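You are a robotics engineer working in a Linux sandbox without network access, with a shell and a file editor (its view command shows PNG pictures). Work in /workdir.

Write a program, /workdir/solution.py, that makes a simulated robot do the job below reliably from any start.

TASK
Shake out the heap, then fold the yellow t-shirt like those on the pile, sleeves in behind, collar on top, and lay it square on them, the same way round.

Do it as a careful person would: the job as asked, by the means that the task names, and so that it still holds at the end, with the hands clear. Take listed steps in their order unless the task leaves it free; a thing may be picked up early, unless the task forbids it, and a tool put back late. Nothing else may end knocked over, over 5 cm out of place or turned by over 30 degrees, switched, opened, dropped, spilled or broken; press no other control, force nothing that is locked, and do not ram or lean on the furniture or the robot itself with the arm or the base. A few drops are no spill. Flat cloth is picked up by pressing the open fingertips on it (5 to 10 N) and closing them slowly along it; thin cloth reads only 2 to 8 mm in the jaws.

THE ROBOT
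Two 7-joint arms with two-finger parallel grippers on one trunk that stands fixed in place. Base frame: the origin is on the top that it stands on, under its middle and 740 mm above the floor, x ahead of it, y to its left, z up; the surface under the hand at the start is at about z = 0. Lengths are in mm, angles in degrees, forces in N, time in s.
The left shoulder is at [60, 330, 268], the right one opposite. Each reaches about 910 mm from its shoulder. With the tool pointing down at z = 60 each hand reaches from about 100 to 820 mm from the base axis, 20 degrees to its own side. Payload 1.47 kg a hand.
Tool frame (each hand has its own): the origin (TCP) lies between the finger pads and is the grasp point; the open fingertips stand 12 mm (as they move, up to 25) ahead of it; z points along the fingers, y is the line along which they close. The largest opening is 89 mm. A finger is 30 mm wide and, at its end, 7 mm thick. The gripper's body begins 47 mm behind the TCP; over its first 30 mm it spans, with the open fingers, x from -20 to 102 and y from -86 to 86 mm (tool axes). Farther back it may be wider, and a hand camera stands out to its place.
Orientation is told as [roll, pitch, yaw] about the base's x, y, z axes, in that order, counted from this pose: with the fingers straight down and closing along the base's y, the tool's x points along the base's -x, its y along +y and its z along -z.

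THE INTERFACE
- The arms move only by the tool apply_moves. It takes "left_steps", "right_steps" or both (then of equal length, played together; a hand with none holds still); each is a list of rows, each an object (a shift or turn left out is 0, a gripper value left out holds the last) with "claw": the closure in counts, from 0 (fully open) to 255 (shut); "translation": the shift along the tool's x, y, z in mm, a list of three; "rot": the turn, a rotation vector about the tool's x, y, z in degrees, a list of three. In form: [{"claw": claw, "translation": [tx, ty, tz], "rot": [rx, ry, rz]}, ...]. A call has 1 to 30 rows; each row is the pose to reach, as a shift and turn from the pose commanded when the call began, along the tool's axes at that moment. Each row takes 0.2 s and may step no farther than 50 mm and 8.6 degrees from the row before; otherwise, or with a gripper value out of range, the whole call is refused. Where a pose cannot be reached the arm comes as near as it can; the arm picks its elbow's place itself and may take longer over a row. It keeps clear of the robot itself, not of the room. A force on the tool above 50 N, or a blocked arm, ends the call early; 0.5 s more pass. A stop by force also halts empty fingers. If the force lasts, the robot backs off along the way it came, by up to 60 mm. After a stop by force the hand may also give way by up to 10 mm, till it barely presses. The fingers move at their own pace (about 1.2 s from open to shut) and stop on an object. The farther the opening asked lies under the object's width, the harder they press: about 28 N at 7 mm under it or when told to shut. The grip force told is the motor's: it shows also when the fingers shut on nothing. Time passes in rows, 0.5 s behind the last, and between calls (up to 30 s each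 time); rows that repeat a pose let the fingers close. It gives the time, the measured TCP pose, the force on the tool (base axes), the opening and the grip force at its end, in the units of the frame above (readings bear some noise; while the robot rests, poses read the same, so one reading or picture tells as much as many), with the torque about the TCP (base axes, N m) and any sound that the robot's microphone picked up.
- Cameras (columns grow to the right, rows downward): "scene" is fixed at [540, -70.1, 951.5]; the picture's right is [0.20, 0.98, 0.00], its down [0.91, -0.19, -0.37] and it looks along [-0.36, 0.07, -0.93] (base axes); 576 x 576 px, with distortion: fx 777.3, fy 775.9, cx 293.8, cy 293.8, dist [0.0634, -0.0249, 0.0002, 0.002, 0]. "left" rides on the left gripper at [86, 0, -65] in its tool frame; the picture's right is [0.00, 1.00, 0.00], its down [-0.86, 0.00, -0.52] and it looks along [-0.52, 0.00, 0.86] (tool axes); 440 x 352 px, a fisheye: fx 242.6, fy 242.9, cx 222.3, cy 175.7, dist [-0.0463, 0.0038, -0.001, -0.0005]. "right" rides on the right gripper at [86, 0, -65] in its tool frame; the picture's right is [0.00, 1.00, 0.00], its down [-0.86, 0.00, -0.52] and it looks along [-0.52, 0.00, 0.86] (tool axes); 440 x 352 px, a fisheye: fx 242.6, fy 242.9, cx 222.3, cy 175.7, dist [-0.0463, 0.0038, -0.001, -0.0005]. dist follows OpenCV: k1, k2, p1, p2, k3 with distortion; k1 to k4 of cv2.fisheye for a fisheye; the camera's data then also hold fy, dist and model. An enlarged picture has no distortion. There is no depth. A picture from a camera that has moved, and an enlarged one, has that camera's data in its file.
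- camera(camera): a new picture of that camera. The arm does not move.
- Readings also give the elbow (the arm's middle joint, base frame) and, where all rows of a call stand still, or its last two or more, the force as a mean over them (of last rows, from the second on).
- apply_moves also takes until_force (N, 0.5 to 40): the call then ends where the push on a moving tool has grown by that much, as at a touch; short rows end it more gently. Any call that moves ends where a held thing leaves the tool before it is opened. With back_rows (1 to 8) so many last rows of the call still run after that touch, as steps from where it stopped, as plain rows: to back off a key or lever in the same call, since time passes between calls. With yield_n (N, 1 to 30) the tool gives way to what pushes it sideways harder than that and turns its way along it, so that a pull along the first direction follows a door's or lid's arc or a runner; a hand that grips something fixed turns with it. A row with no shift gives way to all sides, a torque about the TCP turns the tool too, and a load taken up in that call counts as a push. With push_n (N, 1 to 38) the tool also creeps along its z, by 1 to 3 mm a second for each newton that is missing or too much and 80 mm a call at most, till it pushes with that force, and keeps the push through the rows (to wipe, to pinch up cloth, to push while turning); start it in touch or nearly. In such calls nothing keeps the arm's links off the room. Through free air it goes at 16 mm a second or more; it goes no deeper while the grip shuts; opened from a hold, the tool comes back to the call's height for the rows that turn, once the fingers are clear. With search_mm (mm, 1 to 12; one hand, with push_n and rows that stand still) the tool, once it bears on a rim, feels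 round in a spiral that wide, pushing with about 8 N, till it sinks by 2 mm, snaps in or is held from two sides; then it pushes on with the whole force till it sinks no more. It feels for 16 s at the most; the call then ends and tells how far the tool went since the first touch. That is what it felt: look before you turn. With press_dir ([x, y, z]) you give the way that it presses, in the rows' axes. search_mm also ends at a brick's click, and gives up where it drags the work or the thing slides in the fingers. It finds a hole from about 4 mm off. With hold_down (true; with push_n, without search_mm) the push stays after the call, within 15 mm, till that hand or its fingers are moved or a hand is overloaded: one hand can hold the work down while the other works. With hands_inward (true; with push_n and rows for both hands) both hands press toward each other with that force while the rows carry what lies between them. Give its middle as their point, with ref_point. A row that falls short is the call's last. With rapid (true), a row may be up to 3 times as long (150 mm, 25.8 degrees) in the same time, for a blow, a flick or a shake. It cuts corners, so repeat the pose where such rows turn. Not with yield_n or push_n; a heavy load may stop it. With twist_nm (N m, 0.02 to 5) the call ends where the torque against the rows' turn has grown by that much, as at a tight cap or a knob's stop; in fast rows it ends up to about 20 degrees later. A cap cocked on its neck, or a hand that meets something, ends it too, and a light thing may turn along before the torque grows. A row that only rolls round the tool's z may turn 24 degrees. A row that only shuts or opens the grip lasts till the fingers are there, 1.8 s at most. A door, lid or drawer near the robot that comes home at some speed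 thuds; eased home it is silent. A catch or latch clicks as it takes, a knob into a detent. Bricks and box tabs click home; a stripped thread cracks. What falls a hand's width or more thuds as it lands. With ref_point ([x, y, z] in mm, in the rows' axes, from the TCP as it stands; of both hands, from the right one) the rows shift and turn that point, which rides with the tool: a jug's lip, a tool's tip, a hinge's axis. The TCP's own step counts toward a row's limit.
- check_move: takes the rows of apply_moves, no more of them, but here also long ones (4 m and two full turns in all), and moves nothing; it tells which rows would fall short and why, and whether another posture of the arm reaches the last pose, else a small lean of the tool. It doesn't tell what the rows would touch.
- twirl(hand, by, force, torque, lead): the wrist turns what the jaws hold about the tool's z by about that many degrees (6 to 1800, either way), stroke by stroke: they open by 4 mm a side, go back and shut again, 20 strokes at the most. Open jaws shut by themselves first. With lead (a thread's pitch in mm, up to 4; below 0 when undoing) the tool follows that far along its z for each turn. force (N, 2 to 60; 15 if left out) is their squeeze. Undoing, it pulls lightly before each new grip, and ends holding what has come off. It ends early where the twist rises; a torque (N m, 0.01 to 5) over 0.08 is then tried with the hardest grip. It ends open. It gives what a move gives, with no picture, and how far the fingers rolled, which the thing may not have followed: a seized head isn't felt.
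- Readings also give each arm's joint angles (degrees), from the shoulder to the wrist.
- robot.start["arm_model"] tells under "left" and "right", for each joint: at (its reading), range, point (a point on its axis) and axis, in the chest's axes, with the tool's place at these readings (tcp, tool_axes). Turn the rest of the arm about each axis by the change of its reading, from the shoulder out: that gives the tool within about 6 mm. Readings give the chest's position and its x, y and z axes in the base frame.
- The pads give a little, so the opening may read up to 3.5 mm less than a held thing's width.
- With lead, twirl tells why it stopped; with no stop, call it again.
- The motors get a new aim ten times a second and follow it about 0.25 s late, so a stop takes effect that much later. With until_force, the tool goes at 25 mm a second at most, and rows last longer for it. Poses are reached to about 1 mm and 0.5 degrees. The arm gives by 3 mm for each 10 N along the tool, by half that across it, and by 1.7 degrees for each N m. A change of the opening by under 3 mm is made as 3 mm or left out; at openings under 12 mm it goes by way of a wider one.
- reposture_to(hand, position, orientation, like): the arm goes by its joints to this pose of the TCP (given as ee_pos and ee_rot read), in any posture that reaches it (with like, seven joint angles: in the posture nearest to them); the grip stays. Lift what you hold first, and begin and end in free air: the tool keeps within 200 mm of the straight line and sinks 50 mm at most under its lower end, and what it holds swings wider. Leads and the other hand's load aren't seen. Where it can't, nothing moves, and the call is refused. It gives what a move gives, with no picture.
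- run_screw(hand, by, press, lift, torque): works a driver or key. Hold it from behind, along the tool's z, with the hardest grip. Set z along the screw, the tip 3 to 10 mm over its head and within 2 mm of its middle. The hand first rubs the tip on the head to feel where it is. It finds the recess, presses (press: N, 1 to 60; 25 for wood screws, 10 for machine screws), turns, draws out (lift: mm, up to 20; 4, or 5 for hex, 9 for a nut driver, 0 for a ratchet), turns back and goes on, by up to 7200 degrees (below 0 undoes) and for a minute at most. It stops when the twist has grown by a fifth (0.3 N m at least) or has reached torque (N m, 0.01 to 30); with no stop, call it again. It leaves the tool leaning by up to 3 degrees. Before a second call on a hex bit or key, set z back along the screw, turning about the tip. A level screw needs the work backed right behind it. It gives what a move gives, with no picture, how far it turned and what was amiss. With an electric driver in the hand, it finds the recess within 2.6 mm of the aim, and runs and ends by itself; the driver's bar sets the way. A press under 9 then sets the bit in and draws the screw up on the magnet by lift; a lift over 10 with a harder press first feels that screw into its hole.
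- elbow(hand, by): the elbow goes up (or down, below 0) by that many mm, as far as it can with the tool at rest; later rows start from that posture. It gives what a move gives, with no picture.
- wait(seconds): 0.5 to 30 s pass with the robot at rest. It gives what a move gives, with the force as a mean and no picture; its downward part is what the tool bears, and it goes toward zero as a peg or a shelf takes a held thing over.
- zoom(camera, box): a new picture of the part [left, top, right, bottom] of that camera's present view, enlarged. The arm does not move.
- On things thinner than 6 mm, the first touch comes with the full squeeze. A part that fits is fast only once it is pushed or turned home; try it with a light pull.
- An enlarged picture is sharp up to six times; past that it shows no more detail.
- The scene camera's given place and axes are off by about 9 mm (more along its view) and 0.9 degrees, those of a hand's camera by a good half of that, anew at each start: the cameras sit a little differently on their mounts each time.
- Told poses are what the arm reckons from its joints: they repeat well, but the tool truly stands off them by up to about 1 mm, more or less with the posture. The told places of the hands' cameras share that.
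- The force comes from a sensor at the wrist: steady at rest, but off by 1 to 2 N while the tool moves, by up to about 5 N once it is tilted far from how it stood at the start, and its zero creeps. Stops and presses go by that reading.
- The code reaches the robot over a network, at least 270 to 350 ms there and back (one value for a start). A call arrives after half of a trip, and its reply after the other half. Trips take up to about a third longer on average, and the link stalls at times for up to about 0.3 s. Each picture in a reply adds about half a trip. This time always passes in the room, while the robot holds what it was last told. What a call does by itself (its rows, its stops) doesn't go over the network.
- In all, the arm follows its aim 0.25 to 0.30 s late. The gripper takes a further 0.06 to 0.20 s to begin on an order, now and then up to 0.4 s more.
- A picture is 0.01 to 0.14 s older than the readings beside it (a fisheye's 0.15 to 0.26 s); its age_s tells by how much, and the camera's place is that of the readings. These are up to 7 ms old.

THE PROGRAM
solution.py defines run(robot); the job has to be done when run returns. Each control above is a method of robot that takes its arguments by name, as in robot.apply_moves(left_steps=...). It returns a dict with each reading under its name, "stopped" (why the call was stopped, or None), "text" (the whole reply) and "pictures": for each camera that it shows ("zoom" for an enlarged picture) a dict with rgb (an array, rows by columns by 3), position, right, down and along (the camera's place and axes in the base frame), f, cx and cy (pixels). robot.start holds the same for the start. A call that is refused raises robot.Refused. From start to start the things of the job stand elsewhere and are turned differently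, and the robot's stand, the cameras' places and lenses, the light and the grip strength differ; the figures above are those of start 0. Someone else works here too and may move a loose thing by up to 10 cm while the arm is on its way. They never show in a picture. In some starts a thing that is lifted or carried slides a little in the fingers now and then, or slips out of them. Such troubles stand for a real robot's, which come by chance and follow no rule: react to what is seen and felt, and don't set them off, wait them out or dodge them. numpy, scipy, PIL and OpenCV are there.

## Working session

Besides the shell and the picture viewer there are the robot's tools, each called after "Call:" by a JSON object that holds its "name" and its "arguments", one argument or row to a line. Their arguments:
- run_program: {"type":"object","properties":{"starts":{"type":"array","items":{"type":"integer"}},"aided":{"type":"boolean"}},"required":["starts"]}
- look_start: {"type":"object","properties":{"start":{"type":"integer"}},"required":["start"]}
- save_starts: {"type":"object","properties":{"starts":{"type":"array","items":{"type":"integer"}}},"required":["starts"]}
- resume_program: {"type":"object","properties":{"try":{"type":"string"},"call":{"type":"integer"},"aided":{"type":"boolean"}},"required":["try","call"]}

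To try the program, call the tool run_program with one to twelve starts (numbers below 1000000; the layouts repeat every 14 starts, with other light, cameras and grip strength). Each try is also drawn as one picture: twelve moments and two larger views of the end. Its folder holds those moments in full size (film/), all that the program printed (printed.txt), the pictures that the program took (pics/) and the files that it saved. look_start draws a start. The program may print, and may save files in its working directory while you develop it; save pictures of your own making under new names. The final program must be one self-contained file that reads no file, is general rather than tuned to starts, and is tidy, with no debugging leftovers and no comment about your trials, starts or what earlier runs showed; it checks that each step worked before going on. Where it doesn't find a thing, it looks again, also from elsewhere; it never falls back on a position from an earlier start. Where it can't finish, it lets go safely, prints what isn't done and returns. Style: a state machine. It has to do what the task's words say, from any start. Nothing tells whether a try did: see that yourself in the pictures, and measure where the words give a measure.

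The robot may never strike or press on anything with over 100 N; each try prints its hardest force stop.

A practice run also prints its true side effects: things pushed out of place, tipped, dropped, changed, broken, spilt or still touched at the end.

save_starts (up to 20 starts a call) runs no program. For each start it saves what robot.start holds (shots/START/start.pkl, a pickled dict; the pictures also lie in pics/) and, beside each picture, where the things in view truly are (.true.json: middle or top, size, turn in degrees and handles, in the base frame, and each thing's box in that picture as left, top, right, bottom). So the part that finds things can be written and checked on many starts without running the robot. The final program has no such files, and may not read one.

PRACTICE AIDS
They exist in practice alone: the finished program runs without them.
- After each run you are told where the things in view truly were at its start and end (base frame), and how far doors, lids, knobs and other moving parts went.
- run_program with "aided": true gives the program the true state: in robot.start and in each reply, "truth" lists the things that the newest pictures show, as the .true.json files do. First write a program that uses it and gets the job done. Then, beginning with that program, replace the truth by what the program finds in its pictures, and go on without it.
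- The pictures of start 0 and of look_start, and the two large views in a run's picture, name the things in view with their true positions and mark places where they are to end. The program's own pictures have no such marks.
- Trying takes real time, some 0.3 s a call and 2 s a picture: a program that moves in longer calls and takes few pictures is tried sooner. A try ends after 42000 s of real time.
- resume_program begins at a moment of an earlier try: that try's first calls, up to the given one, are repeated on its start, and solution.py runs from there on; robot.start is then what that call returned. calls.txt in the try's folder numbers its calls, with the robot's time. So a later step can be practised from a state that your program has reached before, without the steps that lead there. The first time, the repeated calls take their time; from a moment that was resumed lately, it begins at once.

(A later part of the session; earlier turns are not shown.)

```bash
cd /workdir && sed -n 520,840p src/p3_task.py
```

```text
        self.travel({other: self.lookout(-SIDE[hand] * 130, 400)}, {other: 89})
        trail = self.see(other).shirt(self.edge)
        if trail is None:
            raise Setback("the shirt's loose end is not in view")

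        def lift_legs(grips):
            yaws = {hand: first[hand].yaw, other: grips[other].yaw}
            return [Leg({other: Aim(grips[other].spot, 120, yaws[other])}), self.pair(self.edge - 60, HANG, 280, yaws)]

        second = self.choose_grips(
            [{other: self.tip_grip(trail.end((0, -SIDE[hand])))}],
            lambda grips: lift_legs(grips)
            + self.lay_legs(440, {hand: first[hand].yaw, other: grips[other].yaw}, 330), -5)
        self.pinch(second)
        arms.move(lift_legs(second))
        self.by_hem, self.hang = False, 330
        return self.shake_out

    def edge_grips(self):
        """Pairs of grips by which to lift the shirt, the best first; whether they are the hem's; its hang."""
        hem, neck = self.shirt.hem(2 * self.half_shirt), self.shirt.far_neck()
        if hem:
            along = leftward(hem.out)
            left, right = (Grip(tip.xy - BITE * way - 19 * hem.out, way)
                           for tip, way in ((hem.left, along), (hem.right, -along)))
            yield [left, right], True, HEM_HANG
            yield [self.tip_grip(hem.left), right], True, HEM_HANG
        if neck:
            ends = [self.sleeve_grip(self.shirt, neck.side_line(side, self.half_shirt), neck.up) for side in (1, -1)]
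            if all(ends):
                yield ends, False, HEM_HANG - 15
        for edge in self.shirt.free_edges()[:3]:
            yield [self.tip_grip(edge.left), self.tip_grip(edge.right)], False, HEM_HANG + 20

    def take_edge(self):
        """Lift the shirt by the corners of its hem or, while that is hidden, of another edge."""
        for ends, by_hem, hang in self.edge_grips():
            def legs_of(grips):
                yaws, legs = turned_yaws(grips, (0, 1)), self.lift_legs(grips, HANG)
                if not by_hem:
                    return legs + self.lay_legs(440, yaws, 420)
                legs += self.hem_lay_legs(2 * (self.half_shirt - BITE), yaws)
                return legs + [Leg({"right": replace(legs[-1].aims["right"], yaw=yaws["right"] + HEM_TURN)})]

            ends.sort(key=lambda grip: -grip.spot[1])
            pairings = [ends] if unit(ends[0].spot - ends[1].spot)[1] > 0.5 else [ends, ends[::-1]]
            grips = self.choose_grips([dict(zip(HANDS, p)) for p in pairings], legs_of, 0 if by_hem else 5)
            if grips:
                self.pinch(grips)
                self.arms.move(self.lift_legs(grips, HANG))
                self.by_hem, self.hang = by_hem, hang
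                return self.shake_out
        return self.spread

    def shake_out(self):
        """Stretch the hanging shirt, shake it and lay it down."""
        span = self.stretch(HANG, 620)
        self.shake(HANG, span)
        self.stage = LAID
        if self.by_hem and abs(span - 2 * (self.half_shirt - BITE)) < 45:
            self.arms.move(self.hem_lay_legs(span, self.yaws()))
            self.release(["left"])
            self.lifts = self.turns = 0
            return self.take_sleeve
        hang = min(self.hang, np.interp(span, [380, 470], [490, 420]))
        clear = float(np.clip(self.pile.points[:, 1].max() + 300 - self.middle, 0, 50))
        for shift, least_x in itertools.product((clear, 0), (120, 150, 180)):
            legs = self.lay_legs(span, self.yaws(), hang, least_x, shift)
            if self.arms.keeps(legs, 10):
                break
        self.arms.move(legs)
        self.release(HANDS)
        return self.assess

    def take_sleeve(self):
        """While the right hand holds the hem's corner, the left one takes the sleeve on that side."""
        corner, hem_yaw = self.arms.pose["right"][:2], self.yaws()["right"]

        def yaws_of(grips):
            return {"left": grips["left"].yaw + 90, "right": hem_yaw + HEM_TURN}

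        def turn_legs(grips):
            yaws = yaws_of(grips)
            return [Leg({"left": Aim(grips["left"].spot, 130, yaws["left"] - 90)}),
                    Leg({"left": Aim((self.edge - 30, self.middle + 30), 330, yaws["left"] - 45),
                         "right": Aim((max(self.edge - 230, 240), self.middle - 190), 310, yaws["right"])}),
                    self.pair(self.edge - 60, SIDE_HANG, 330, yaws)]

        misses = 0
        for room in ((0, 0), (-45, 0), (-80, -20), (-100, -60), (-40, -110), (20, -145)):
            if any(room):
                leg = Leg({"right": Aim(corner + room, 140 + 0.5 * min(room[0], 0), hem_yaw + HEM_TURN)})
                if not self.arms.keeps([leg], 0):
                    continue
                self.arms.move([leg])
            self.check_hold(["right"])
            self.travel({"left": self.lookout(60)}, {"left": 89})
            top = self.see("left").shirt(self.edge)
            neck = top and top.far_neck()
            if neck is None:
                raise Setback("the collar is not seen")
            if neck.xy[0] < self.edge - 95 and not any(room):
                raise Setback("the shirt has not come to lie flat")
            sleeve = self.sleeve_grip(top, neck.side_line(-1, self.half_shirt), neck.up, -12 * misses)
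            grips = self.choose_grips([{"left": sleeve}], lambda grips: turn_legs(grips)
                                      + self.side_lay_legs(360, yaws_of(grips), TWISTED_ERRORS))
            if grips:
                self.arms.move(pinch_legs(grips))
                if self.holds("left"):
                    self.arms.move(turn_legs(grips))
                    self.grip_errors, self.smooth = TWISTED_ERRORS, False
                    return self.lay_and_fold_near_side
                self.release(["left"])
                misses += 1
        raise Setback("the sleeve cannot be pinched")

    def turn_over(self):
        """Take the shirt by its far side, to lay it down again with the other face up."""
        def yaws_of(grips):
            return {h: g.yaw - bearing(self.lay.out) for h, g in grips.items()}

        def lift_legs(grips):
            return [Leg({h: Aim(g.spot, 120, g.yaw) for h, g in grips.items()}),
                    self.pair(self.edge - 60, SIDE_HANG, 330, yaws_of(grips))]

        def errors_of(grips):
            sleeve = grips["left"]
            more = sleeve.outside + (0 if sleeve.upright else CORNER_SLACK)
            return {**self.flap_errors, "left": self.flap_errors["left"] + more}

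        ways = ([self.fold_line - 20, 170], 6), (170, 0)
        for upright, (least_x, least), outside in itertools.product((True, False), ways, range(0, 49, 12)):
            grips = self.choose_grips(
                [self.far_side_grips(outside, 14, upright)],
                lambda grips: lift_legs(grips) + self.side_lay_legs(SIDE_SPAN, yaws_of(grips), errors_of(grips), least_x), least)
            if grips:
                self.pinch(grips)
                self.arms.move(lift_legs(grips))
                self.grip_errors = errors_of(grips)
                return self.lay_and_fold_near_side
        return self.take_edge

    def lay_and_fold_near_side(self):
        """Draw the shirt that hangs by its side onto the table, and fold that side back over it."""
        span = self.stretch(SIDE_HANG, 510)
        self.shake(SIDE_HANG, span)
        least_x = [170, 170]
        for i in range(2):
            for x in range(50 - 80 * i, 171, 10):
                least_x[i] = x
                legs = self.side_lay_legs(span, self.yaws(), self.grip_errors, least_x)
                if self.arms.keeps(legs[:4], 10):
                    break
        self.arms.move(legs[:4])
        self.check_hold(HANDS)
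        self.arms.move(legs[4:])
        self.stage = ONE_SIDE_FOLDED if self.smooth else CROSSWISE
        return self.assess

    def fold_far_side(self):
        """Fold the far side and its sleeve onto the back, so that the collar lies in the middle."""
        lay = self.lay
        widths = {h: self.width + EXTRA_WIDTHS[h] for h in HANDS}
        widths["left"] = np.clip(2 * lay.collar, widths["left"] - 5, widths["left"] + 5)
        left, right = (lay.near.shifted(-widths[h] - LOOP).meet(lay.ends[h]) for h in HANDS)
        line = Line.through(left, leftward(unit(right - left)))
        grips = self.choose_grips([self.far_side_grips(CUFF_OUT)], lambda grips: fold_legs(grips, line, FLAP_END))
        if grips is None:
            return self.turn_over
        self.pinch(grips)
        self.stage, self.tucks = SIDES_FOLDED, 0
        self.arms.move(fold_legs(grips, line, FLAP_END))
        return self.assess

    def fold_cuff(self):
        """Fold the end of the far sleeve, which still sticks out, across the back."""
        lay = self.lay
        self.tucks += 1
        tip = self.shirt.end(lay.far.normal)
        outside = max(lay.beyond - BITE, 11)
        line = lay.far.shifted((outside - CUFF_IN) / 2)
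        grip = Grip(tip.xy - (lay.beyond - outside) * lay.out, lay.out, loop=0)
        grips = self.choose_grips([{"left": grip}], lambda grips: fold_legs(grips, line, FLAP_END))
        self.pinch(grips)
        self.arms.move(fold_legs(grips, line, FLAP_END))
        return self.assess

    def fold_in_half(self):
        """Fold the hem up onto the shoulders."""
        lay = self.lay
        middle = lay.near.shifted(-self.width / 2).meet(Line(lay.axis, lay.top + 9 - max(lay.length / 2, self.length)))
        line = Line.through(middle, turned(-lay.axis, HALF_SKEW))
        ends = [lay.hem.meet(side.shifted(-26)) for side in (lay.near, lay.far)]
        bite = BITE + np.clip(40 - self.pile.outside(np.array(ends)).min(), 0, 20)
        for smooths, lean, least in ((True, FLAP_LEAN, 3), (True, 15, 3), (False, 15, 2), (False, 0, -2), (False, 0, -8)):
            near, far = (Grip(end + bite * lay.axis, -lay.axis, z=1, lean=lean) for end in ends)
            near.smooths, far.smooths = smooths, least > 0
            grips = self.choose_grips([{"left": far, "right": near}, {"left": near, "right": far}],
                                      lambda grips: fold_legs(grips, line, HALF_END), least)
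            if grips:
                break
        self.pinch(grips)
        self.stage = FOLDED
        self.arms.move(fold_legs(grips, line, HALF_END))
        return self.assess

    def carry(self):
        """Lift the folded shirt by the ends of its fold and drape it on the pile, collar first.

        The left hand has to lean sideways to reach the pile. It takes its corner as much askew, so
        that the shirt hangs straight from it there.
        """
        self.undone = "the folded shirt is not on the pile"
        self.note_pile(self.look_at_pile())
        self.stand_back()
        packet = Packet(self.see("left").shirt(self.edge) or self.shirt, (0, 1))
        left, right = (Grip(packet.fold.shifted(-CARRY_BITE).meet(side.shifted(-CARRY_INSET)), packet.fold.normal,
                            CARRY_JAWS, CARRY_Z) for side in packet.sides)
        arm, inward, inward_there = self.arms.arm["left"], unit(right.spot - left.spot), leftward(self.collar_way)
        more_lean = (arm.easy_lean(self.target - inward_there * (self.width / 2 - CARRY_INSET)) @ inward_there
                     - max(arm.easy_lean(left.spot) @ inward, CARRY_LEAN))
        left.skew = np.clip(more_lean, 0, MOST_SKEW) * np.sign(angle_between(inward, left.out))
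        left.out = turned(left.out, left.skew)
        for short in range(40, 160, 10):
            grips = self.choose_grips([{"left": left, "right": right}],
                                      lambda grips: sum(self.carry_legs(grips, packet.length, short), []), 2)
            if grips:
                break
        self.pinch(grips)
        if min(self.arms.opening(hand) for hand in HANDS) < ALL_LAYERS:
            raise Setback("a hand has not caught all layers of the folded shirt")
        self.stage = HEAPED
        self.arms.move(self.carry_legs(grips, packet.length, short)[0])
        for short in range(short, 160, 10):
            _, swing, lay = self.carry_legs(grips, packet.length, short)
            if self.arms.reaches(swing):
                break
        self.check_hold(HANDS)
        self.arms.move(swing, rapid=True)
        self.arms.move(lay)
        return self.pat

    def pat(self):
        """Pat down the ridges that the fingers have left in the shirt on the pile."""
        axes = np.array([self.collar_way, leftward(self.collar_way)])
        yaw = self.arms.yaws("right", self.target, axes[1])[0]
        self.travel({"left": self.aside("left")})
        self.arms.move([Leg({"right": Aim(self.target + spot @ axes, PILE_TOP + z, yaw, lean, level=True)},
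                            {"right": 50}, pace)
                        for spot in PAT_SPOTS for z, lean, pace in ((70, (0, 0), 46), (8, None, 16), (70, None, 46))])
        return self.inspect

    def inspect(self):
        """Check the shirt on the pile: one that is untidy or not square on it is folded anew."""
        view = self.look_at_pile(PILE_TOP + 12)
        shirt = self.shirt = view.shirt(self.edge)
        slack = min(self.drapes, 3)     # at first more is asked than the task demands
        self.stage = HEAPED
        self.drapes += 1
        if shirt is None:
            return self.assess
        packet, axes = Packet(shirt, self.collar_way), np.array([self.collar_way, leftward(self.collar_way)])
        size = np.array([self.length, self.width]) + RIM
        misfit = np.abs(size - (packet.length, packet.width)).max()
        spread = (shirt.points - self.target) @ axes.T
        edges = np.array([spread.min(0) + size / 2, spread.max(0) - size / 2 - (COLLAR_TIPS, 0)])
        neat = (misfit < 17 + slack and packet.rough < 9 + slack and packet.jut < 10.5 + slack and shirt.fill > 0.85
                and view.print_area(shirt) > 600 and view.crease_area(shirt, self.collar_way) < 60 + 30 * slack)
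        square = (np.abs(edges).max() < 16 + slack and view.pile_beside(shirt, self.other_red) < 25
                  and abs(angle_between(packet.way, self.collar_way)) < 6 + slack / 2)
        if neat and square and self.stand_gap(shirt) > 0:
            self.undone = None
            return None
        self.undone = f"the shirt on the pile is not {'square on it' if neat else 'neat'}"
        if neat:
            self.drape_error += 0.4 * np.clip(edges.mean(0) + (12 * (self.stand_gap(shirt) <= 0), 0), -30, 30) @ axes
        return self.spread if self.drapes < MOST_DRAPES else None

    def stand_gap(self, shape):
        """How far a shape on the pile keeps from the right arm's stand."""
        return np.linalg.norm(shape.points - self.arms.arm["right"].shoulder[:2], axis=1).min() - STAND_ROOM

    def carry_legs(self, grips, length, short):
        """The legs that bring the hanging packet over the pile, and those that drape it there.

        The hands stop some way short of the pile's collar edge; a swing sends the collar on to it.
        """
        left, right = (grips[h].spot for h in HANDS)
        origin, forward = (left + right) / 2, -self.collar_way
        turn = angle_between(left - right, leftward(forward))
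        hang = length - CARRY_BITE + PULL
        high = PILE_TOP + hang - PULL + 38
        off_stand = np.clip((24 - self.stand_gap(self.pile)) / 2, 0, 8)
        start = self.target - self.drape_error + forward * (short - length / 2 - PULL + off_stand)

        def abreast(centre, z, share=1.0, lean=0, **leg):
            aims = {}
            for hand, grip in grips.items():
                out = turned(grip.spot - origin, share * turn)
                easy = -self.arms.arm[hand].easy_lean(centre + out) @ unit(out)
                sideways = -unit(out) * max(CARRY_LEAN + abs(grip.skew) - easy, 0)
                square = grip.skew * np.interp(z, [PILE_TOP + 20, PILE_TOP + 110], [0, 1])
                yaw = grip.yaw + share * turn - square
                aims[hand] = Aim(centre + out, z, yaw, sideways - forward * lean, leeway=10)
            return Leg(aims, **leg)

        wait = start + forward * SWING[0][0]
        via = np.array([max(origin[0], wait[0]) + 30, origin[1]])
        bring = [abreast(origin, grips["right"].z + 90, 0, pace=25), abreast(via, high, 0, pace=30)]
        bring += [abreast(via + share * 0.6 * (wait - via) * [0, 1], high, share, pace=30) for share in (1 / 3, 2 / 3, 1)]
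        bring += [abreast(wait, high, lean=20, pace=25)]
        swing = [abreast(start + forward * back, high - down, lean=20, pace=90) for back, down in SWING]
        swing[0].rest = 4
        lay = [abreast(start + forward * (hang - short - 12), PILE_TOP + 55, lean=20, pace=22),
               abreast(start + forward * (hang - short), PILE_TOP + 16, lean=FLAP_LEAN, pace=15)]
        return bring, swing, lay + parting_legs(lay[-1].aims, forward)


def run(robot):
    Job(robot).run()
```

```bash
cd /workdir && cat src/p2_vision.py
```

```text
# ---------------------------------------------------------------------------------------------
# Seeing: pictures are redrawn as maps of a level plane, and shapes are measured on these.

MAP_CORNER = np.array([660.0, 560.0])   # x and y of a map's first pixel
MAP_SIZE = (960, 540)
PIXEL = 1.5
YELLOW, RED = (11, 32, 135), (-12, 9, 105)      # ranges of hue, and the least saturation
HEM_PER_WIDTH = 1.65                    # a shirt's width, in widths of a folded one
SHOULDER_PER_WIDTH = 0.645              # and the length of its shoulder, out to the line of its side


def to_pixels(xy):
    return ((MAP_CORNER - np.asarray(xy)) / PIXEL)[..., ::-1]


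def to_plane(pixels):
    return MAP_CORNER - np.asarray(pixels, float)[..., ::-1] * PIXEL


def disc(radius):
    size = 2 * int(radius / PIXEL) + 1
    return cv2.getStructuringElement(cv2.MORPH_ELLIPSE, (size, size))


def plane_to_picture(picture, frame, height):
    """The homography from a map's pixels to those of an enlarged picture."""
    axes = np.array([picture["right"], picture["down"], picture["along"]]) @ frame.T
    lens = np.array([[picture["f"], 0, picture["cx"]], [0, picture["f"], picture["cy"]], [0, 0, 1]])
    corner = np.r_[MAP_CORNER, height] - frame @ picture["position"]
    return lens @ axes @ np.c_[[0, -PIXEL, 0], [-PIXEL, 0, 0], corner]


def remounted(picture, error):
    """A picture's camera data set right by the turn and shift of the camera on its mount."""
    axes = np.array([picture["right"], picture["down"], picture["along"]])
    right, down, along = Rotation.from_rotvec(error[:3], degrees=True).as_matrix() @ axes
    return {**picture, "right": right, "down": down, "along": along,
            "position": picture["position"] + error[3:] @ axes}


class View:
    """An enlarged picture as a map of the plane at some height."""

    def __init__(self, picture, frame, height):
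        self.rgb = cv2.warpPerspective(
            np.ascontiguousarray(picture["rgb"]), plane_to_picture(picture, frame, height), MAP_SIZE,
            flags=cv2.INTER_LINEAR | cv2.WARP_INVERSE_MAP)
        self.hue, self.colour, self.light = cv2.split(
            cv2.cvtColor(cv2.GaussianBlur(self.rgb, (3, 3), 0), cv2.COLOR_RGB2HSV))

    def tinted(self, low, high, colour):
        hue = (self.hue.astype(int) - low) % 180 <= high - low
        return (hue & (self.colour > colour) & (self.light > 22)).astype(np.uint8)

    def shapes(self, mask):
        mask = cv2.morphologyEx(mask, cv2.MORPH_CLOSE, disc(3))
        mask = cv2.morphologyEx(mask, cv2.MORPH_OPEN, disc(3))
        contours = cv2.findContours(mask, cv2.RETR_EXTERNAL, cv2.CHAIN_APPROX_NONE)[0]
        contours = [c for c in contours if cv2.contourArea(c) * PIXEL ** 2 > 6000]
        return sorted((Shape(c) for c in contours), key=lambda s: -s.area)

    def shirt(self, edge):
        """The largest yellow shape on this side of the table's edge."""
        yellow = self.tinted(*YELLOW)
        yellow[:int(to_pixels((edge + 70, 0))[1])] = 0
        return next((shape for shape in self.shapes(yellow) if shape.centre[0] < edge - 20), None)

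    def pile(self):
        """The red shape that is most like a folded shirt."""
        for shape in self.shapes(self.tinted(*RED)):
            if 170 < shape.size.min() and shape.size.max() < 300 and shape.fill > 0.8:
                return shape
        return None

    def print_area(self, shape):
        """How much of the red print on the shirt's front shows within a shape."""
        return float((self.tinted(*RED) & cv2.erode(shape.mask, disc(9))).sum()) * PIXEL ** 2

    def red_beside(self, pile):
        """A generous mask of the red things other than the pile."""
        return cv2.dilate(self.tinted(*RED) & ~cv2.dilate(pile.mask, disc(14)), disc(10))

    def pile_beside(self, shape, other_red):
        """How far the pile shows beside a shape that lies on it."""
        both = self.shapes(self.tinted(*RED) & ~other_red | cv2.dilate(shape.mask, disc(3)))
        return shape.outside(min(both, key=lambda s: s.outside(shape.centre)).points).max()

    def dark_lines(self, shape, fine, coarse):
        """The points well within a shape, from its middle, and how much darker each is than its surroundings."""
        light = np.log(self.light + 8.0)
        lines = np.maximum(cv2.GaussianBlur(light, (0, 0), coarse) - cv2.GaussianBlur(light, (0, 0), fine), 0)
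        inner = np.argwhere(cv2.erode(shape.mask, disc(16)))
        return to_plane(inner[:, ::-1]) - shape.centre, lines[tuple(inner.T)]

    def crease_area(self, shape, collar_way):
        """How much of a folded shirt, away from its collar, is a crease or the edge of a shifted layer."""
        offsets, values = self.dark_lines(shape, 0.8, 2.2)
        off_collar = np.linalg.norm(offsets - collar_way * shape.size.max() / 2, axis=1) > 88
        return float((values[off_collar] > 0.05).sum()) * PIXEL ** 2

    def collar_way(self, shape):
        """The way from a folded shirt's middle to the side with the collar's seams."""
        offsets, values = self.dark_lines(shape, 1.2, 4)
        ways = [heading(shape.angle + turn) for turn in (0, 90, 180, 270)]
        scores = [np.mean(values[(offsets @ w > 35) & (np.abs(offsets @ leftward(w)) < 45)] ** 2) for w in ways]
        return ways[np.argmax(scores)]


def far_edge(views):
    """Bearing and distance of the line at which the blue top ends over the green floor."""
    points, normals = [], []
    for view in views:
        blue = cv2.GaussianBlur(view.tinted(88, 125, 35).astype(np.float32), (0, 0), 2.5)
        green = cv2.GaussianBlur(view.tinted(36, 87, 35).astype(np.float32), (0, 0), 2.5)
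        at = np.nonzero((np.abs(blue - green) < 0.25) & (blue + green > 0.7))
        points.append(to_plane(np.c_[at[1], at[0]]))
        normals.append(np.stack([slope[at] for slope in np.gradient(blue - green)], 1))
    points, normals = np.vstack(points), np.vstack(normals)
    normals /= np.linalg.norm(normals, axis=1, keepdims=True) + 1e-9
    best = np.zeros(len(points), bool)
    for angle in np.arange(-65, 65.5, 1.0):
        distance = points @ heading(angle)
        facing = (normals @ heading(angle) > 0.9) & (distance > 250)
        if facing.any():
            counts = np.convolve(np.bincount((distance[facing] / 4).astype(int)), np.ones(3), "same")
            on_line = facing & (np.abs(distance - 4 * counts.argmax() - 2) < 6)
            best = on_line if on_line.sum() > best.sum() else best
    if best.sum() < 150:
        return None
    dx, dy, x, y = cv2.fitLine(points[best].astype(np.float32), cv2.DIST_HUBER, 0, 0.01, 0.01).ravel()
    angle = nearest(bearing((dx, dy)) - 90, 0, 180)
    return angle, float(np.array([x, y]) @ heading(angle))


def mount_errors(shots, frame, edge):
    """How each hand's camera sits on its mount: the errors with which all maps of the table agree."""
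    spread = np.array([0.6, 0.6, 0.6, 4.0, 4.0, 4.0])
    ahead = to_plane(np.c_[np.zeros(MAP_SIZE[1]), np.arange(MAP_SIZE[1])])[:, :1]
    errors = {hand: np.zeros(6) for hand in HANDS}

    def marks(picture, blur):
        """Where the top is blue and where it bears light lines, and where it is bare enough to tell."""
        view = View(picture, frame, 0)
        blue, green = view.tinted(86, 115, 45), view.tinted(36, 85, 30)
        blue &= view.light > 0.6 * np.median(view.light[blue > 0])
        bare = cv2.erode(cv2.morphologyEx(blue | green, cv2.MORPH_CLOSE, disc(3)), disc(6))
        bare = (bare * (ahead > 75) * (ahead < edge + 40)).astype(np.float32)
        light = np.log(view.light + np.float32(8))
        lines = np.clip(8 * (light - cv2.medianBlur(light, 5)), 0, 1) * (ahead < edge - 12)
        layers = np.dstack([blue * bare, lines * bare, bare]).astype(np.float32)
        layers = cv2.GaussianBlur(layers, (0, 0), blur / PIXEL)
        return layers[..., :2] / (layers[..., 2:] + 1e-4), layers[..., 2] > 0.7

    for blur in (14, 14, 8, 8, 4, 4, 2.5, 2.5, 2.5):
        step = max(2, int(blur / PIXEL / 1.5))
        rows, columns = np.mgrid[0:MAP_SIZE[1]:step, 0:MAP_SIZE[0]:step]
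        pixels = np.stack([columns, rows], -1).astype(float)
        maps = []
        for hand, raw in shots:
            picture = remounted(raw, errors[hand])
            values, seen = marks(picture, blur)
            down, across = (slope[::step, ::step] for slope in np.gradient(values, axis=(0, 1)))
            back = np.linalg.inv(plane_to_picture(picture, frame, 0))
            change = np.zeros(rows.shape + (2, 12), np.float32)
            for k, nudge in enumerate(np.diag(spread)):
                moved = back @ plane_to_picture(remounted(raw, errors[hand] + nudge), frame, 0)
                flow = cv2.perspectiveTransform(pixels, moved) - pixels
                change[..., 6 * HANDS.index(hand) + k] = across * flow[..., :1] + down * flow[..., 1:]
            maps.append((values[::step, ::step], seen[::step, ::step], change))
        slopes, misfits = [], []
        for (values, seen, change), (values2, seen2, change2) in itertools.combinations(maps, 2):
            both = seen & seen2
            slopes.append((change[both] - change2[both]).reshape(-1, 12))
            misfits.append((values[both] - values2[both]).ravel())
        slopes, misfits = np.vstack(slopes), np.concatenate(misfits)
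        weighted = slopes.T * (4 / (1 + (misfits / 0.25) ** 2))
        now = np.concatenate([errors[hand] / spread for hand in HANDS])
        now -= np.linalg.solve(weighted @ slopes + np.eye(12), weighted @ misfits + now)
        errors = {"left": now[:6] * spread, "right": now[6:] * spread}
    return errors


@dataclass
class Tip:
    index: int      # of its point in the outline
    xy: object
    way: object     # where it points
    cover: float    # the cloth's share of a disc round it


@dataclass
class Edge:
    left: Tip       # as seen from inside the shape
    right: Tip
    out: object
    span: float
    dent: float
    bulge: float


@dataclass
class Neck:
    xy: object
    up: object
    misfit: float

    def side_line(self, side, half_shirt):
        out = side * leftward(self.up)
        return Line(out, self.xy @ out + half_shirt)


class Shape:
    """The outline of a piece of cloth."""

    def __init__(self, contour):
        self.mask = cv2.drawContours(np.zeros(MAP_SIZE[::-1], np.uint8), [contour], -1, 1, -1)
        self.pixels = contour[:, 0]
        self.points = to_plane(self.pixels)
        self.area = cv2.contourArea(contour) * PIXEL ** 2
        centre, size, self.angle = cv2.minAreaRect(self.points.astype(np.float32))
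        self.centre, self.size = np.array(centre), np.array(size)
        self.fill = self.area / self.size.prod()

    def outside(self, xy):
        """How far points lie outside the rectangle round the shape."""
        axes = np.array([heading(self.angle), heading(self.angle + 90)])
        return (np.abs((xy - self.centre) @ axes.T) - self.size / 2).max(-1)

    def tips(self, radius=50):
        """The corners and points that stand out, the sharpest first."""
        kernel = disc(radius).astype(np.float32)
        cover = cv2.filter2D(self.mask.astype(np.float32), -1, kernel / kernel.sum())
        cover = cover[self.pixels[:, 1], self.pixels[:, 0]]
        cloth = to_plane(np.argwhere(self.mask)[:, ::-1])
        tips = []
        for i in np.argsort(cover):
            if cover[i] > 0.42:
                break
            if all(np.linalg.norm(self.points[i] - tip.xy) > radius for tip in tips):
                near = cloth[np.linalg.norm(cloth - self.points[i], axis=1) < radius]
                tips.append(Tip(i, self.points[i], unit(self.points[i] - near.mean(0)), cover[i]))
        return tips

    def end(self, way):
        """The tip that lies farthest one way."""
        index = np.argmax(self.points @ way)
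        xy = self.points[index]
        near = self.points[np.linalg.norm(self.points - xy, axis=1) < 50]
        return Tip(index, xy, unit(xy - near.mean(0)), 0.0)

    def reach(self, way, across):
        """How far the outline goes one way, at some offsets to the left of that way."""
        depth, offset = self.points @ way, self.points @ leftward(way)
        return np.array([depth[np.abs(offset - a) < 2].max(initial=-1e4) for a in np.atleast_1d(across)])

    def jut(self, way):
        """How far anything sticks out from the side that faces one way."""
        offsets = self.points @ leftward(way)
        depth = self.reach(way, np.arange(offsets.min() + 5, offsets.max() - 5, 2))
        return depth.max() - np.percentile(depth, 60)

    def side(self, way, start, end):
        """The straight line fitted to the outline's side that faces one way, between two points."""
        across = np.linspace(start @ leftward(way), end @ leftward(way), 24)
        depth = self.reach(way, across)
        slope, level = np.polyfit(across, depth, 1)
        normal = unit(way - slope * leftward(way))
        return Line(normal, level * (normal @ way), np.abs(depth - slope * across - level).max())

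    def neck(self, up, across, half, search=60):
        """The collar's middle near some offset: the outline dips there and is mirrored about it."""
        steps = np.arange(0, half, 3.0)
        for _ in range(2):
            offsets = across + np.arange(-search - half, search + half, 1.5)
            depth = self.reach(up, offsets)
            fits = []
            for centre in across + np.arange(-search, search, 1.5):
                left, right = (np.interp(centre + side * steps, offsets, depth) for side in (1, -1))
                slope = (left - right) @ steps / (2 * steps @ steps)
                mean = (left + right) / 2
                dip = mean[(steps > 40) & (steps < 70)].max() - mean[0]
                misfit = np.abs(left - right - 2 * slope * steps).mean() - 0.2 * np.std(mean)
                if min(left.min(), right.min()) > -1e3 and 4 < dip < 35:
                    fits.append((misfit, centre, slope, left[0]))
            if not fits:
                return None
            misfit, centre, slope, level = min(fits)
            xy = up * level + leftward(up) * centre
            up = unit(up - slope * leftward(up))
            across, search = xy @ leftward(up), 20
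        return Neck(xy, up, misfit) if misfit < 1.5 else None

    def far_neck(self):
        """The neck of a shirt whose shoulders lie open on the side away from the robot."""
        ups = [heading(angle) for angle in (-20, 0, 20)]
        necks = [self.neck(up, self.centre @ leftward(up), 115, 150) for up in ups]
        return min((n for n in necks if n and n.up[0] > 0.7), key=lambda n: n.misfit, default=None)

    def edges(self):
        """Each two tips, with the way that the outline between them faces and how far it strays."""
        tips = sorted(self.tips(), key=lambda tip: tip.index)
        for a, b in itertools.permutations(tips, 2):
            part = np.roll(self.points, -a.index, 0)[:(b.index - a.index) % len(self.points) + 1]
            out = -leftward(unit(b.xy - a.xy))
            stray = (part - a.xy) @ out
            yield Edge(b, a, out, np.linalg.norm(b.xy - a.xy), -stray.min(), stray.max())

    def hem(self, width):
        """The straight edge of about this length, away from the robot, with a square corner at each end."""
        def square(tip, way):
            return 0.19 < tip.cover < 0.34 and tip.way @ unit(way) > 0.9

        found = [e for e in self.edges() if abs(e.span / width - 1) < 0.12 and max(e.dent, e.bulge) < 22
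                 and e.out[0] > -0.4
                 and square(e.left, e.out + leftward(e.out)) and square(e.right, e.out - leftward(e.out))]
        return min(found, key=lambda e: max(e.dent, e.bulge) + 100 * abs(e.span / width - 1), default=None)

    def free_edges(self):
        """The edges away from the robot whose ends may be two neighbouring corners, the likeliest first."""
        found = [e for e in self.edges() if 195 < e.span < 500 and e.out[0] > -0.4 and e.dent < 45 and e.bulge < 90]
        return sorted(found, key=lambda e: e.left.cover + e.right.cover - 0.15 * e.out[0]
                      + (4 * e.dent + e.bulge - e.span) / 1000)


@dataclass
class Line:
    normal: object
    level: float
    rough: float = 0.0      # the outline's largest distance from it

    @staticmethod
    def through(xy, normal):
        return Line(normal, xy @ normal)

    def shifted(self, by):
        return Line(self.normal, self.level + by)

    def beyond(self, xy):
        return np.asarray(xy) @ self.normal - self.level

    def meet(self, other):
        return np.linalg.solve([self.normal, other.normal], [self.level, other.level])


class Packet:
    """A shirt that is folded in half, with its collar about some way."""

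    def __init__(self, shape, way):
        self.way = heading(nearest(shape.angle, bearing(way), 90))
        depth, left = shape.points @ self.way, leftward(self.way)
        self.fold = shape.side(-self.way, shape.centre - 70 * left, shape.centre + 70 * left)
        start, middle, end = (self.way * at for at in (depth.min() + 20, depth.min() + 140, depth.max() - 65))
        self.sides = [shape.side(out, start, middle) for out in (left, -left)]      # left and right of that way
        self.rough = max(self.fold.rough, *(shape.side(out, start, end).rough for out in (left, -left)))
        self.length, self.width = np.ptp(depth), np.ptp(shape.points @ left)
        self.jut = max(shape.jut(out) for out in (left, -left, -self.way))


class Crosswise:
    """A shirt that lies along the table's edge with its hem to the right."""

    def __init__(self, shape, folded_width, sides_folded=False):
        self.out = np.array([1.0, 0])
        far_points = shape.points[shape.points[:, 0] > shape.centre[0] - 30]
        for _ in range(2):
            self.axis = leftward(self.out)
            first, self.top = (far_points @ self.axis).min(), (shape.points @ self.axis).max()
            start, shoulder, armpit = (self.axis * at for at in (first + 45, self.top - 60, self.top - 270))
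            self.near = shape.side(-self.out, start, shoulder)
            self.far = shape.side(self.out, start, shoulder if sides_folded else armpit)
            self.out = unit(self.far.normal - self.near.normal * sides_folded)
        self.axis = leftward(self.out)
        first, self.top = (far_points @ self.axis).min(), (shape.points @ self.axis).max()
        corner = self.far.meet(Line(self.axis, first))
        self.hem = shape.side(-self.axis, corner - 25 * self.out, corner - 175 * self.out)
        self.length = self.top - self.hem.meet(self.far.shifted(-100)) @ self.axis
        self.ends = {"right": Line(self.axis, first + 30), "left": Line(self.axis, self.top - 50)}
        self.widths = {hand: -self.near.beyond(self.far.meet(end)) for hand, end in self.ends.items()}
        self.beyond = self.far.beyond(shape.points).max()      # the sleeve, or what sticks out
        self.hem_skew = abs(angle_between(self.hem.normal, -self.axis))
        self.taper = abs(angle_between(self.far.normal, -self.near.normal))
        neck = shape.neck(self.axis, self.near.level - folded_width / 2, 75, 45)
        self.collar = -float(self.near.beyond(neck.xy)) if neck else np.inf     # from the near side
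        far_half = self.far.beyond(shape.points) > -HEM_PER_WIDTH * folded_width / 2
        off_peak = shape.points - shape.points[np.argmax(np.where(far_half, shape.points @ self.axis, -np.inf))]
        on_shoulder = np.abs(np.linalg.norm(off_peak, axis=1) - SHOULDER_PER_WIDTH * folded_width) < 2
        shoulder = shape.points[np.argmax(np.where(on_shoulder, off_peak @ self.out, -np.inf))]
        self.sleeve_seam = Line.through(shoulder, self.far.normal)      # the far side's line up there
```

```bash
cd /workdir && cat dev/hook.py; cat dev/x36.py; cat dev/l1.py; cat dev/ed.py; cat dev/m2.sh
```

```text
# ---- dev hook ----
import os as _os,sys as _sys,pickle as _pk,time as _time,traceback as _tb
np.set_printoptions(precision=1,suppress=True,linewidth=220)
class Spy:
    def __init__(s,r): s._r=r; s.start=r.start; s.Refused=r.Refused; s.n=0; s.t0=_time.time(); s.k=0; s.job=None; s.state=''; s.truth=None
    def _log(s,name,o):
        s.n+=1
        if o.get('truth'): s.truth=o['truth']
        if 'left_ee_pos' in o and name not in('zoom','camera'):
            f=lambda h:f"{h[0]} {np.round(o[h+'_ee_pos']).astype(int).tolist()} F{np.round(o[h+'_contact_force']).astype(int).tolist()} o{o[h+'_opening']}"
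            print(f"   #{s.n} t={o['time_s']} [{_time.time()-s.t0:.0f}] {name[:5]} {f('left')} {f('right')}",(o['stopped'] or '')[:110],'SHORT '+o['text'][:300] if 'short' in o.get('text','') else '')
        if name=='check_move': print(f'   #{s.n} check',o['text'][:200])
        return o
    def __getattr__(s,name):
        return lambda **k: s._log(name,getattr(s._r,name)(**k))
    def apply_moves(s,**k):
        o=s._log('apply_moves',s._r.apply_moves(**k))
        if s.state in SNAP and getattr(s._r,'mock',0) is not True and any(o[h+'_opening']<36 for h in HANDS):
            q=s._log('camera',s._r.camera(camera='scene')); cv2.imwrite(f'snap{s.n:03d}_{s.state[:10]}.jpg',q['pictures']['scene']['rgb'][...,::-1])
            y=[x for x in q.get('truth') or [] if x['name']=='yellow t-shirt']; print('      own',y and np.int_(y[0]['own_corners']).tolist(),y and y[0]['neck'])
        return o
    def zoom(s,**k):
        o=s._log('zoom',s._r.zoom(**k)); j=s.job
        if j.edge is not None and j.errors['left'].any():
            s.k+=1; h=k['camera']; name=f"v{s.k:02d}_{s.state}"
            T={x['name']:x for x in s.truth or []}
            _pk.dump(dict(pic=remounted(o['pictures']['zoom'],j.errors[h]),frame=j.arms.frame,edge=j.edge,truth=T,call=s.n,pose=dict(j.arms.pose),mem=mem(j),state=s.state),open(name+'.pkl','wb'))
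            y=T.get('yellow t-shirt'); print(f'   #{s.n} pic',name,y and (np.int_(y['own_corners']).tolist(),y['neck'],y['lies_open'],y['top_z']))
        return o
def mem(j):
    return dict(errors=j.errors,edge=j.edge,middle=j.middle,fold_line=j.fold_line,angle=-bearing(j.arms.frame[:2,0]),pile=j.pile.pixels,collar_way=j.collar_way,width=j.width,length=j.length,stage=j.stage,start={k:j.robot.start[k] for k in('arm_model','chest position')})
def insp(s,v,pile,w,L,W,red=np.uint8(0)):
    p=Packet(s,w); ax=np.array([w,leftward(w)]); size=np.array([L,W])+6; sp=(s.points-pile.centre)@ax.T
    return 'size %.0f %.0f rough %.0f jut %.0f fill %.2f print %.0f edges fold %.0f collar %.0f sides %.0f %.0f ang %.1f red %.0f crease %.0f'%(p.length,p.width,p.rough,p.jut,s.fill,v.print_area(s),sp[:,0].min()+size[0]/2,sp[:,0].max()-size[0]/2,sp[:,1].min()+size[1]/2,sp[:,1].max()-size[1]/2,angle_between(p.way,w),v.pile_beside(s,red),v.crease_area(s,w))
def _wrap(name):
    f=getattr(Job,name)
    def g(self):
        self.robot.last=self.robot.state; self.robot.state=name; print('==',name)
        if name in STOP_AT: self.undone='dev stop'; return None
        r=f(self)
        if name=='survey' and r: print('   edge',round(self.edge),'mid',round(self.middle),'pile',self.pile.centre,round(self.width),round(self.length),self.collar_way,self.errors)
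        if name=='assess' and self.shirt is not None:
            s=self.shirt; print('   shape',self.stage,int(s.area),s.centre,s.size,'fill %.2f'%s.fill,'print',int(self._v.print_area(s)),[round(float(t.cover),2) for t in s.tips()][:4])
            if self.stage in(2,3,4):
              try: l=Crosswise(s,self.width,self.stage==4); print('   cross w %.0f %.0f len %.0f hemskew %.1f taper %.1f rough %.0f/%.0f/%.0f beyond %.0f ang %.1f near %.0f collar %.0f'%(*l.widths.values(),l.length,l.hem_skew,l.taper,l.near.rough,l.far.rough,l.hem.rough,l.beyond,bearing(l.out),-l.near.level,l.collar),'line',round(self.fold_line),'errs',[round(x) for x in self.flap_errors.values()])
              except Exception as e: print(e)
        if name=='inspect' and self.shirt is not None: print('   insp',insp(self.shirt,self._v,self.pile,self.collar_way,self.length,self.width,self.other_red),r and r.__name__)
        if name=='inspect' and r and r.__name__=='spread' and not REDO: self.undone='dev no redo'; return None
        if self.arms.reading['time_s']>TIME_LIMIT and name=='assess' and self.stage<STAGE_FREE: self.undone='dev time limit'; return None
        return r
    g.__name__=name; setattr(Job,name,g)
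NWHY=2; REDO=False; STOP_AT=(); TIME_LIMIT=330; STAGE_FREE=4; VARIANTS={}; SPLIT=(); SNAP=(); RESUME=None
for _n in [n for n in('survey','assess','let_go','spread','take_edge','shake_out','take_sleeve','turn_over','lay_and_fold_near_side','fold_far_side','fold_in_half','fold_cuff','carry','inspect','lay_again','pat','search','break_free') if hasattr(Job,n)]: _wrap(_n)
_move=Arms.move; _plan=Arms.plan; _stretch=Job.stretch; _cl=Job.carry_legs
def _pl(self,*a): self.last=_plan(self,*a); return self.last
def _st(self,*a):
    r=_stretch(self,*a); print('   span %.0f'%r); return r
def _c(self,g,l,short): self._short=short; return _cl(self,g,l,short)
def why(A,p):
    b={h:A.arm[h].balls(p.joints[h][None]) for h in HANDS}; out=[]
    def near(x,rx,y,ry):
        D=np.linalg.norm(x[:,None]-y,axis=2)-rx[:,None]-ry; i,j=np.unravel_index(D.argmin(),D.shape); return D.min(),i,j
    P=np.r_[BALL_RADII[6:13]+12,BALL_RADII[13:]]; d,i,j=near(b['left'][0][6:],P,b['right'][0][6:],P); out.append((d,i+6,j+6,'padded'))
    out.append((*near(b['left'][0],BALL_RADII,b['right'][0],BALL_RADII),'between'))
    for h in HANDS:
        x=b[h][0]; q=p.joints[h]; a=A.arm[h]; d,i,j=near(x[4:],BALL_RADII[4:],A.mast,MAST_BALLS[:,3]); out.append((d,i+4,j,h+' mast'))
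        d,i,j=near(x[10:],BALL_RADII[10:]+13*(np.arange(10,len(x))>=len(x)-3),x[:4],BALL_RADII[:4]); out.append((d,i+10,j,h+' own'))
        if A.edge: w=x[4:,0]-BALL_RADII[4:]-(A.edge-WALL); out.append((w.min(),w.argmin()+4,0,h+' wall'))
        out.append((A.room_gap(b[h])[0]+.1,0,0,h+' room')); sl=np.minimum(q-a.limits[:,0],a.limits[:,1]-q); out.append((4*sl.min(),sl.argmin()+1,int(q[sl.argmin()]),h+' joint'))
        out.append((30-5*np.linalg.norm(a.chain(q[None])[2][0]-p.poses[h][:3]),0,0,h+' miss'))
    d,i,j,n=min(out); return '%s %.0f (%d,%d) leg %d L%s R%s'%(n,d,i,j,len(p.stations),p.poses['left'].round().astype(int).tolist(),p.poses['right'].round().astype(int).tolist())
_best=Arms.best
def _b(self,options,legs_of,least=0):
    r=_best(self,options,legs_of,least)
    if r is None:
        ps=sorted((self.plan(legs_of(o),least) for o in options),key=lambda p:(-len(p.stations),-p.worst))
        for p in ps[:NWHY]: print('   ?? best',why(self,p))
    return r
Arms.best=_b
def _mv(self,legs,**k):
    globals()['MOST_ROWS']=8 if self.robot.state in SPLIT and not k and any(self.opening(h)<22 for h in HANDS) else 30
    if k.get('rapid') and self.robot.state in('carry','lay_again'): print('   short',self.robot.job._short,[[int(x) for h in HANDS for x in st[-1][h][3:]] for _,st in self.plan(legs).stations[:7]])
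    if self.robot.state in('lay_and_fold_near_side','shake_out') and not k and len(legs)>3 and legs[1].aims and legs[1].aims['left'].z==170: print('   drag end',[(np.round(a.xy).tolist(),round(a.z)) for a in legs[3].aims.values()])
    try: return _move(self,legs,**k)
    except Setback as e:
        p=self.last; print('   !! move',e,why(self,p),'of',len(legs),self.pose,[self.joints(h) for h in HANDS]); raise
    finally:
        p=self.last
        if p.safe and 'until_force' not in k:
            e=[np.linalg.norm(self.arm[h].chain(p.joints[h][None])[0][0,3]-self.arm[h].chain(self.joints(h)[None])[0][0,3]) for h in HANDS]
            print('      plan worst %.0f now %.0f elbow err %.0f %.0f'%(p.worst,self.clearance(),*e),'lean',self.pose['left'][3:].round(),self.pose['right'][3:].round())
_see=Job.see
def _s(self,*a): self._v=_see(self,*a); return self._v
Job.see=_s
_pinch=Job.pinch
def _pi(self,g):
    if g: print('   grips',{h[0]:(x.spot.round().tolist(),round(x.yaw),round(x.skew)) for h,x in g.items()},'u %.0f'%self.lay.far.beyond(g['left'].spot) if self.robot.state=='fold_far_side' else '')
    return _pinch(self,g)
Job.pinch=_pi
Arms.move=_mv; Arms.plan=_pl; Job.stretch=_st; Job.carry_legs=_c
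def run(robot):
    real=getattr(robot,'mock',0) is not True
    if real:
        _sys.stdout=open('log.txt','w',buffering=1)
        S=int(_os.getcwd().split('start')[-1].split('_')[0])
        globals().update(VARIANTS.get(S,{})); print('start',S,VARIANTS.get(S))
    spy=Spy(robot)
    if RESUME:
        d=_pk.load(open(RESUME,'rb')); m=d['mem']; spy.start={**m['start'],**robot.start}; j=spy.job=Job(spy)
        for k in('errors','edge','middle','fold_line','collar_way','width','length','stage'): setattr(j,k,m[k])
        j.surveyed=True; j.other_red=np.uint8(0); j.pile=Shape(m['pile'][:,None]); j.target=j.pile.centre+2*j.collar_way; j.arms.set_room(m['angle'],j.edge,j.pile); j.lay_out(); j.survey=getattr(j,d['state'])
    else: spy.job=Job(spy)
    if not real: robot.spy=spy
    try: spy.job.run()
    except Exception: _tb.print_exc(file=_sys.stdout)
def side_view(j):
    c=j.pile.centre; j.travel({'right':j.aside('right',c)}); j.travel({'left':Aim(c+[20,270],110,270,(0,-25))})
    cv2.imwrite('snap999_side.jpg',cv2.resize(j.robot._r.zoom(camera='left',box=[110,30,330,250])['pictures']['zoom']['rgb'][...,::-1],(440,440)))
TIME_LIMIT=900; SNAP=('lay_again',); REDO=True
import sys,re,glob,pickle,numpy as np
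for r in sys.argv[1:]:
    L=open(r+'/log.txt').read().split('\n'); cur=None
    for i,l in enumerate(L):
        if l.startswith('== take_edge'): cur={}
        if cur is None: continue
        m=re.search(r"grips \{'l': \(\[(\S+), (\S+)\], (\S+), 0\), 'r': \(\[(\S+), (\S+)\], (\S+),",l)
        if m and 'g' not in cur: cur['g']=[int(float(x)) for x in m.groups()]
        m=re.search(r'apply l \[\S+ \S+ (\d+)\]',l)
        if m and int(m[1])<40 and 'lean' not in cur: cur['lean']=[int(float(x)) for x in re.findall(r'-?\d+\.',L[i+1].split('lean')[-1])]
        m=re.search(r'drag end \[\(\[(\S+), (\S+)\], (\d+)',l)
        if m: cur['h']=m[3]
        m=re.search(r'span (\d+)',l)
        if m: cur['s']=m[1]
        m=re.search(r'pic (v\d+_take_sleeve)',l)
        if m:
            d=pickle.load(open(f'{r}/{m[1]}.pkl','rb')); T=d['truth']['yellow t-shirt']; f=lambda p:int((d['frame']@p)[0]-d['edge']-min(p[2],0))
            print('E%d'%(round(d['edge']/50)*50),r[-12:],'h',cur['h'],'span',cur['s'],'neck %4d'%f(T['neck']),'yaws',cur['g'][2],cur['g'][5],'lean',cur['lean'][:2],cur['lean'][3:5],L[i+1][:40] if 'take_sleeve:' in L[i+1] else ''); cur=None
def sub(p,pairs):
    p='/workdir/src/'+p if p[0]=='p' else p
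    s=open(p).read()
    for a,b in pairs:
        if isinstance(a,tuple):
            i=s.index(a[0]); assert s.count(a[0])==1,(s.count(a[0]),a[0]); j=s.index(a[1],i) if a[1] else len(s); s=s[:i]+b+s[j:]
        else:
            assert s.count(a)==1,(s.count(a),a)
            s=s.replace(a,b)
    open(p,'w').write(s)
#!/bin/bash
# dev/m2.sh A B [k=v ..]: like m.sh, with the clearances
cd /workdir; (python3 dev/mock.py $1 $3 $4 $5 >/tmp/ma & python3 dev/mock.py $2 $3 $4 $5 >/tmp/mb; wait); cat /tmp/ma /tmp/mb | sed "s/'//g" | cut -c1-420
for i in $(echo $1,$2 | tr , ' '); do echo L$i; grep -E '\?\?|!!|Error|^[a-z_]+:' /tmp/mock/log$i.txt | cut -c1-150 | awk '!s[$0]++' | head -${H:-6}; done
```

```bash
cd /workdir && ls runs | tail -40; python3 dev/l1.py runs/04[0-3]_* 2>/dev/null | sort | head -100
```

```text
035_start209
035_start210
035_start217
035_start224
036_start225
036_start226
036_start228
036_start230
036_start231
036_start233
036_start235
036_start236
036_start238
036_start252
036_start266
036_start280
038_start114
038_start140
038_start154
038_start210
038_start238
038_start3
038_start42
038_start84
039_start233
040_start233
041_start233
042_start233
043_start210
043_start238
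043_start283
043_start285
043_start286
043_start287
043_start288
043_start290
043_start291
043_start292
043_start293
043_start294
E400 043_start210 h 315 span 316 neck  -51 yaws 158 158 lean [-4, 2] [0, 0] 
E400 043_start210 h 315 span 317 neck   37 yaws 156 156 lean [-7, 3] [-4, 2] take_sleeve: the collar is not seen
E400 043_start210 h 315 span 319 neck   -7 yaws 175 175 lean [-20, 2] [0, 0] 
E400 043_start210 h 315 span 319 neck   17 yaws 170 170 lean [-28, 5] [0, 0] take_sleeve: the collar is not seen
E400 043_start238 h 314 span 307 neck    4 yaws 186 186 lean [-32, -4] [0, 0] take_sleeve: the collar is not seen
E400 043_start238 h 314 span 318 neck   15 yaws 177 177 lean [-24, 1] [0, 0] 
E400 043_start238 h 314 span 326 neck  -63 yaws -5 175 lean [32, -3] [-4, 0] 
E400 043_start238 h 314 span 330 neck   79 yaws 140 180 lean [-25, 20] [0, 0] 
E400 043_start294 h 316 span 310 neck   34 yaws 149 196 lean [-24, 15] [0, 0] take_sleeve: the collar is not seen
E400 043_start294 h 316 span 311 neck   15 yaws -6 174 lean [-40, 4] [0, 0] take_sleeve: the collar is not seen
E400 043_start294 h 316 span 319 neck  -49 yaws 176 176 lean [28, -2] [-4, 0] 
E400 043_start294 h 316 span 327 neck  -24 yaws 4 184 lean [28, 2] [-4, 0] 
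E450 043_start287 h 271 span 331 neck  -39 yaws 178 358 lean [0, 0] [0, 0] 
E450 043_start288 h 268 span 332 neck   19 yaws 177 357 lean [0, 0] [0, 0] 
E450 043_start291 h 269 span 311 neck  -56 yaws 197 377 lean [0, 0] [8, 2] 
E450 043_start291 h 269 span 328 neck  -90 yaws 180 360 lean [0, 0] [0, 0] 
E500 043_start283 h 219 span 281 neck  -48 yaws 175 355 lean [0, 0] [0, 0] 
E500 043_start283 h 219 span 298 neck  -65 yaws 201 381 lean [0, 0] [0, 0] 
E500 043_start285 h 219 span 323 neck  -46 yaws 182 362 lean [0, 0] [0, 0] 
E500 043_start286 h 219 span 316 neck  -51 yaws 181 361 lean [0, 0] [0, 0] 
E500 043_start286 h 219 span 317 neck  -50 yaws 177 357 lean [0, 0] [0, 0] 
E500 043_start290 h 218 span 293 neck  -78 yaws 199 379 lean [0, 0] [0, 0] 
E500 043_start292 h 219 span 304 neck  -55 yaws 165 345 lean [0, 0] [0, 0] 
E500 043_start293 h 219 span 323 neck  -47 yaws 182 362 lean [0, 0] [0, 0] 
E500 043_start293 h 219 span 326 neck  -57 yaws 181 361 lean [0, 0] [0, 0] 
```

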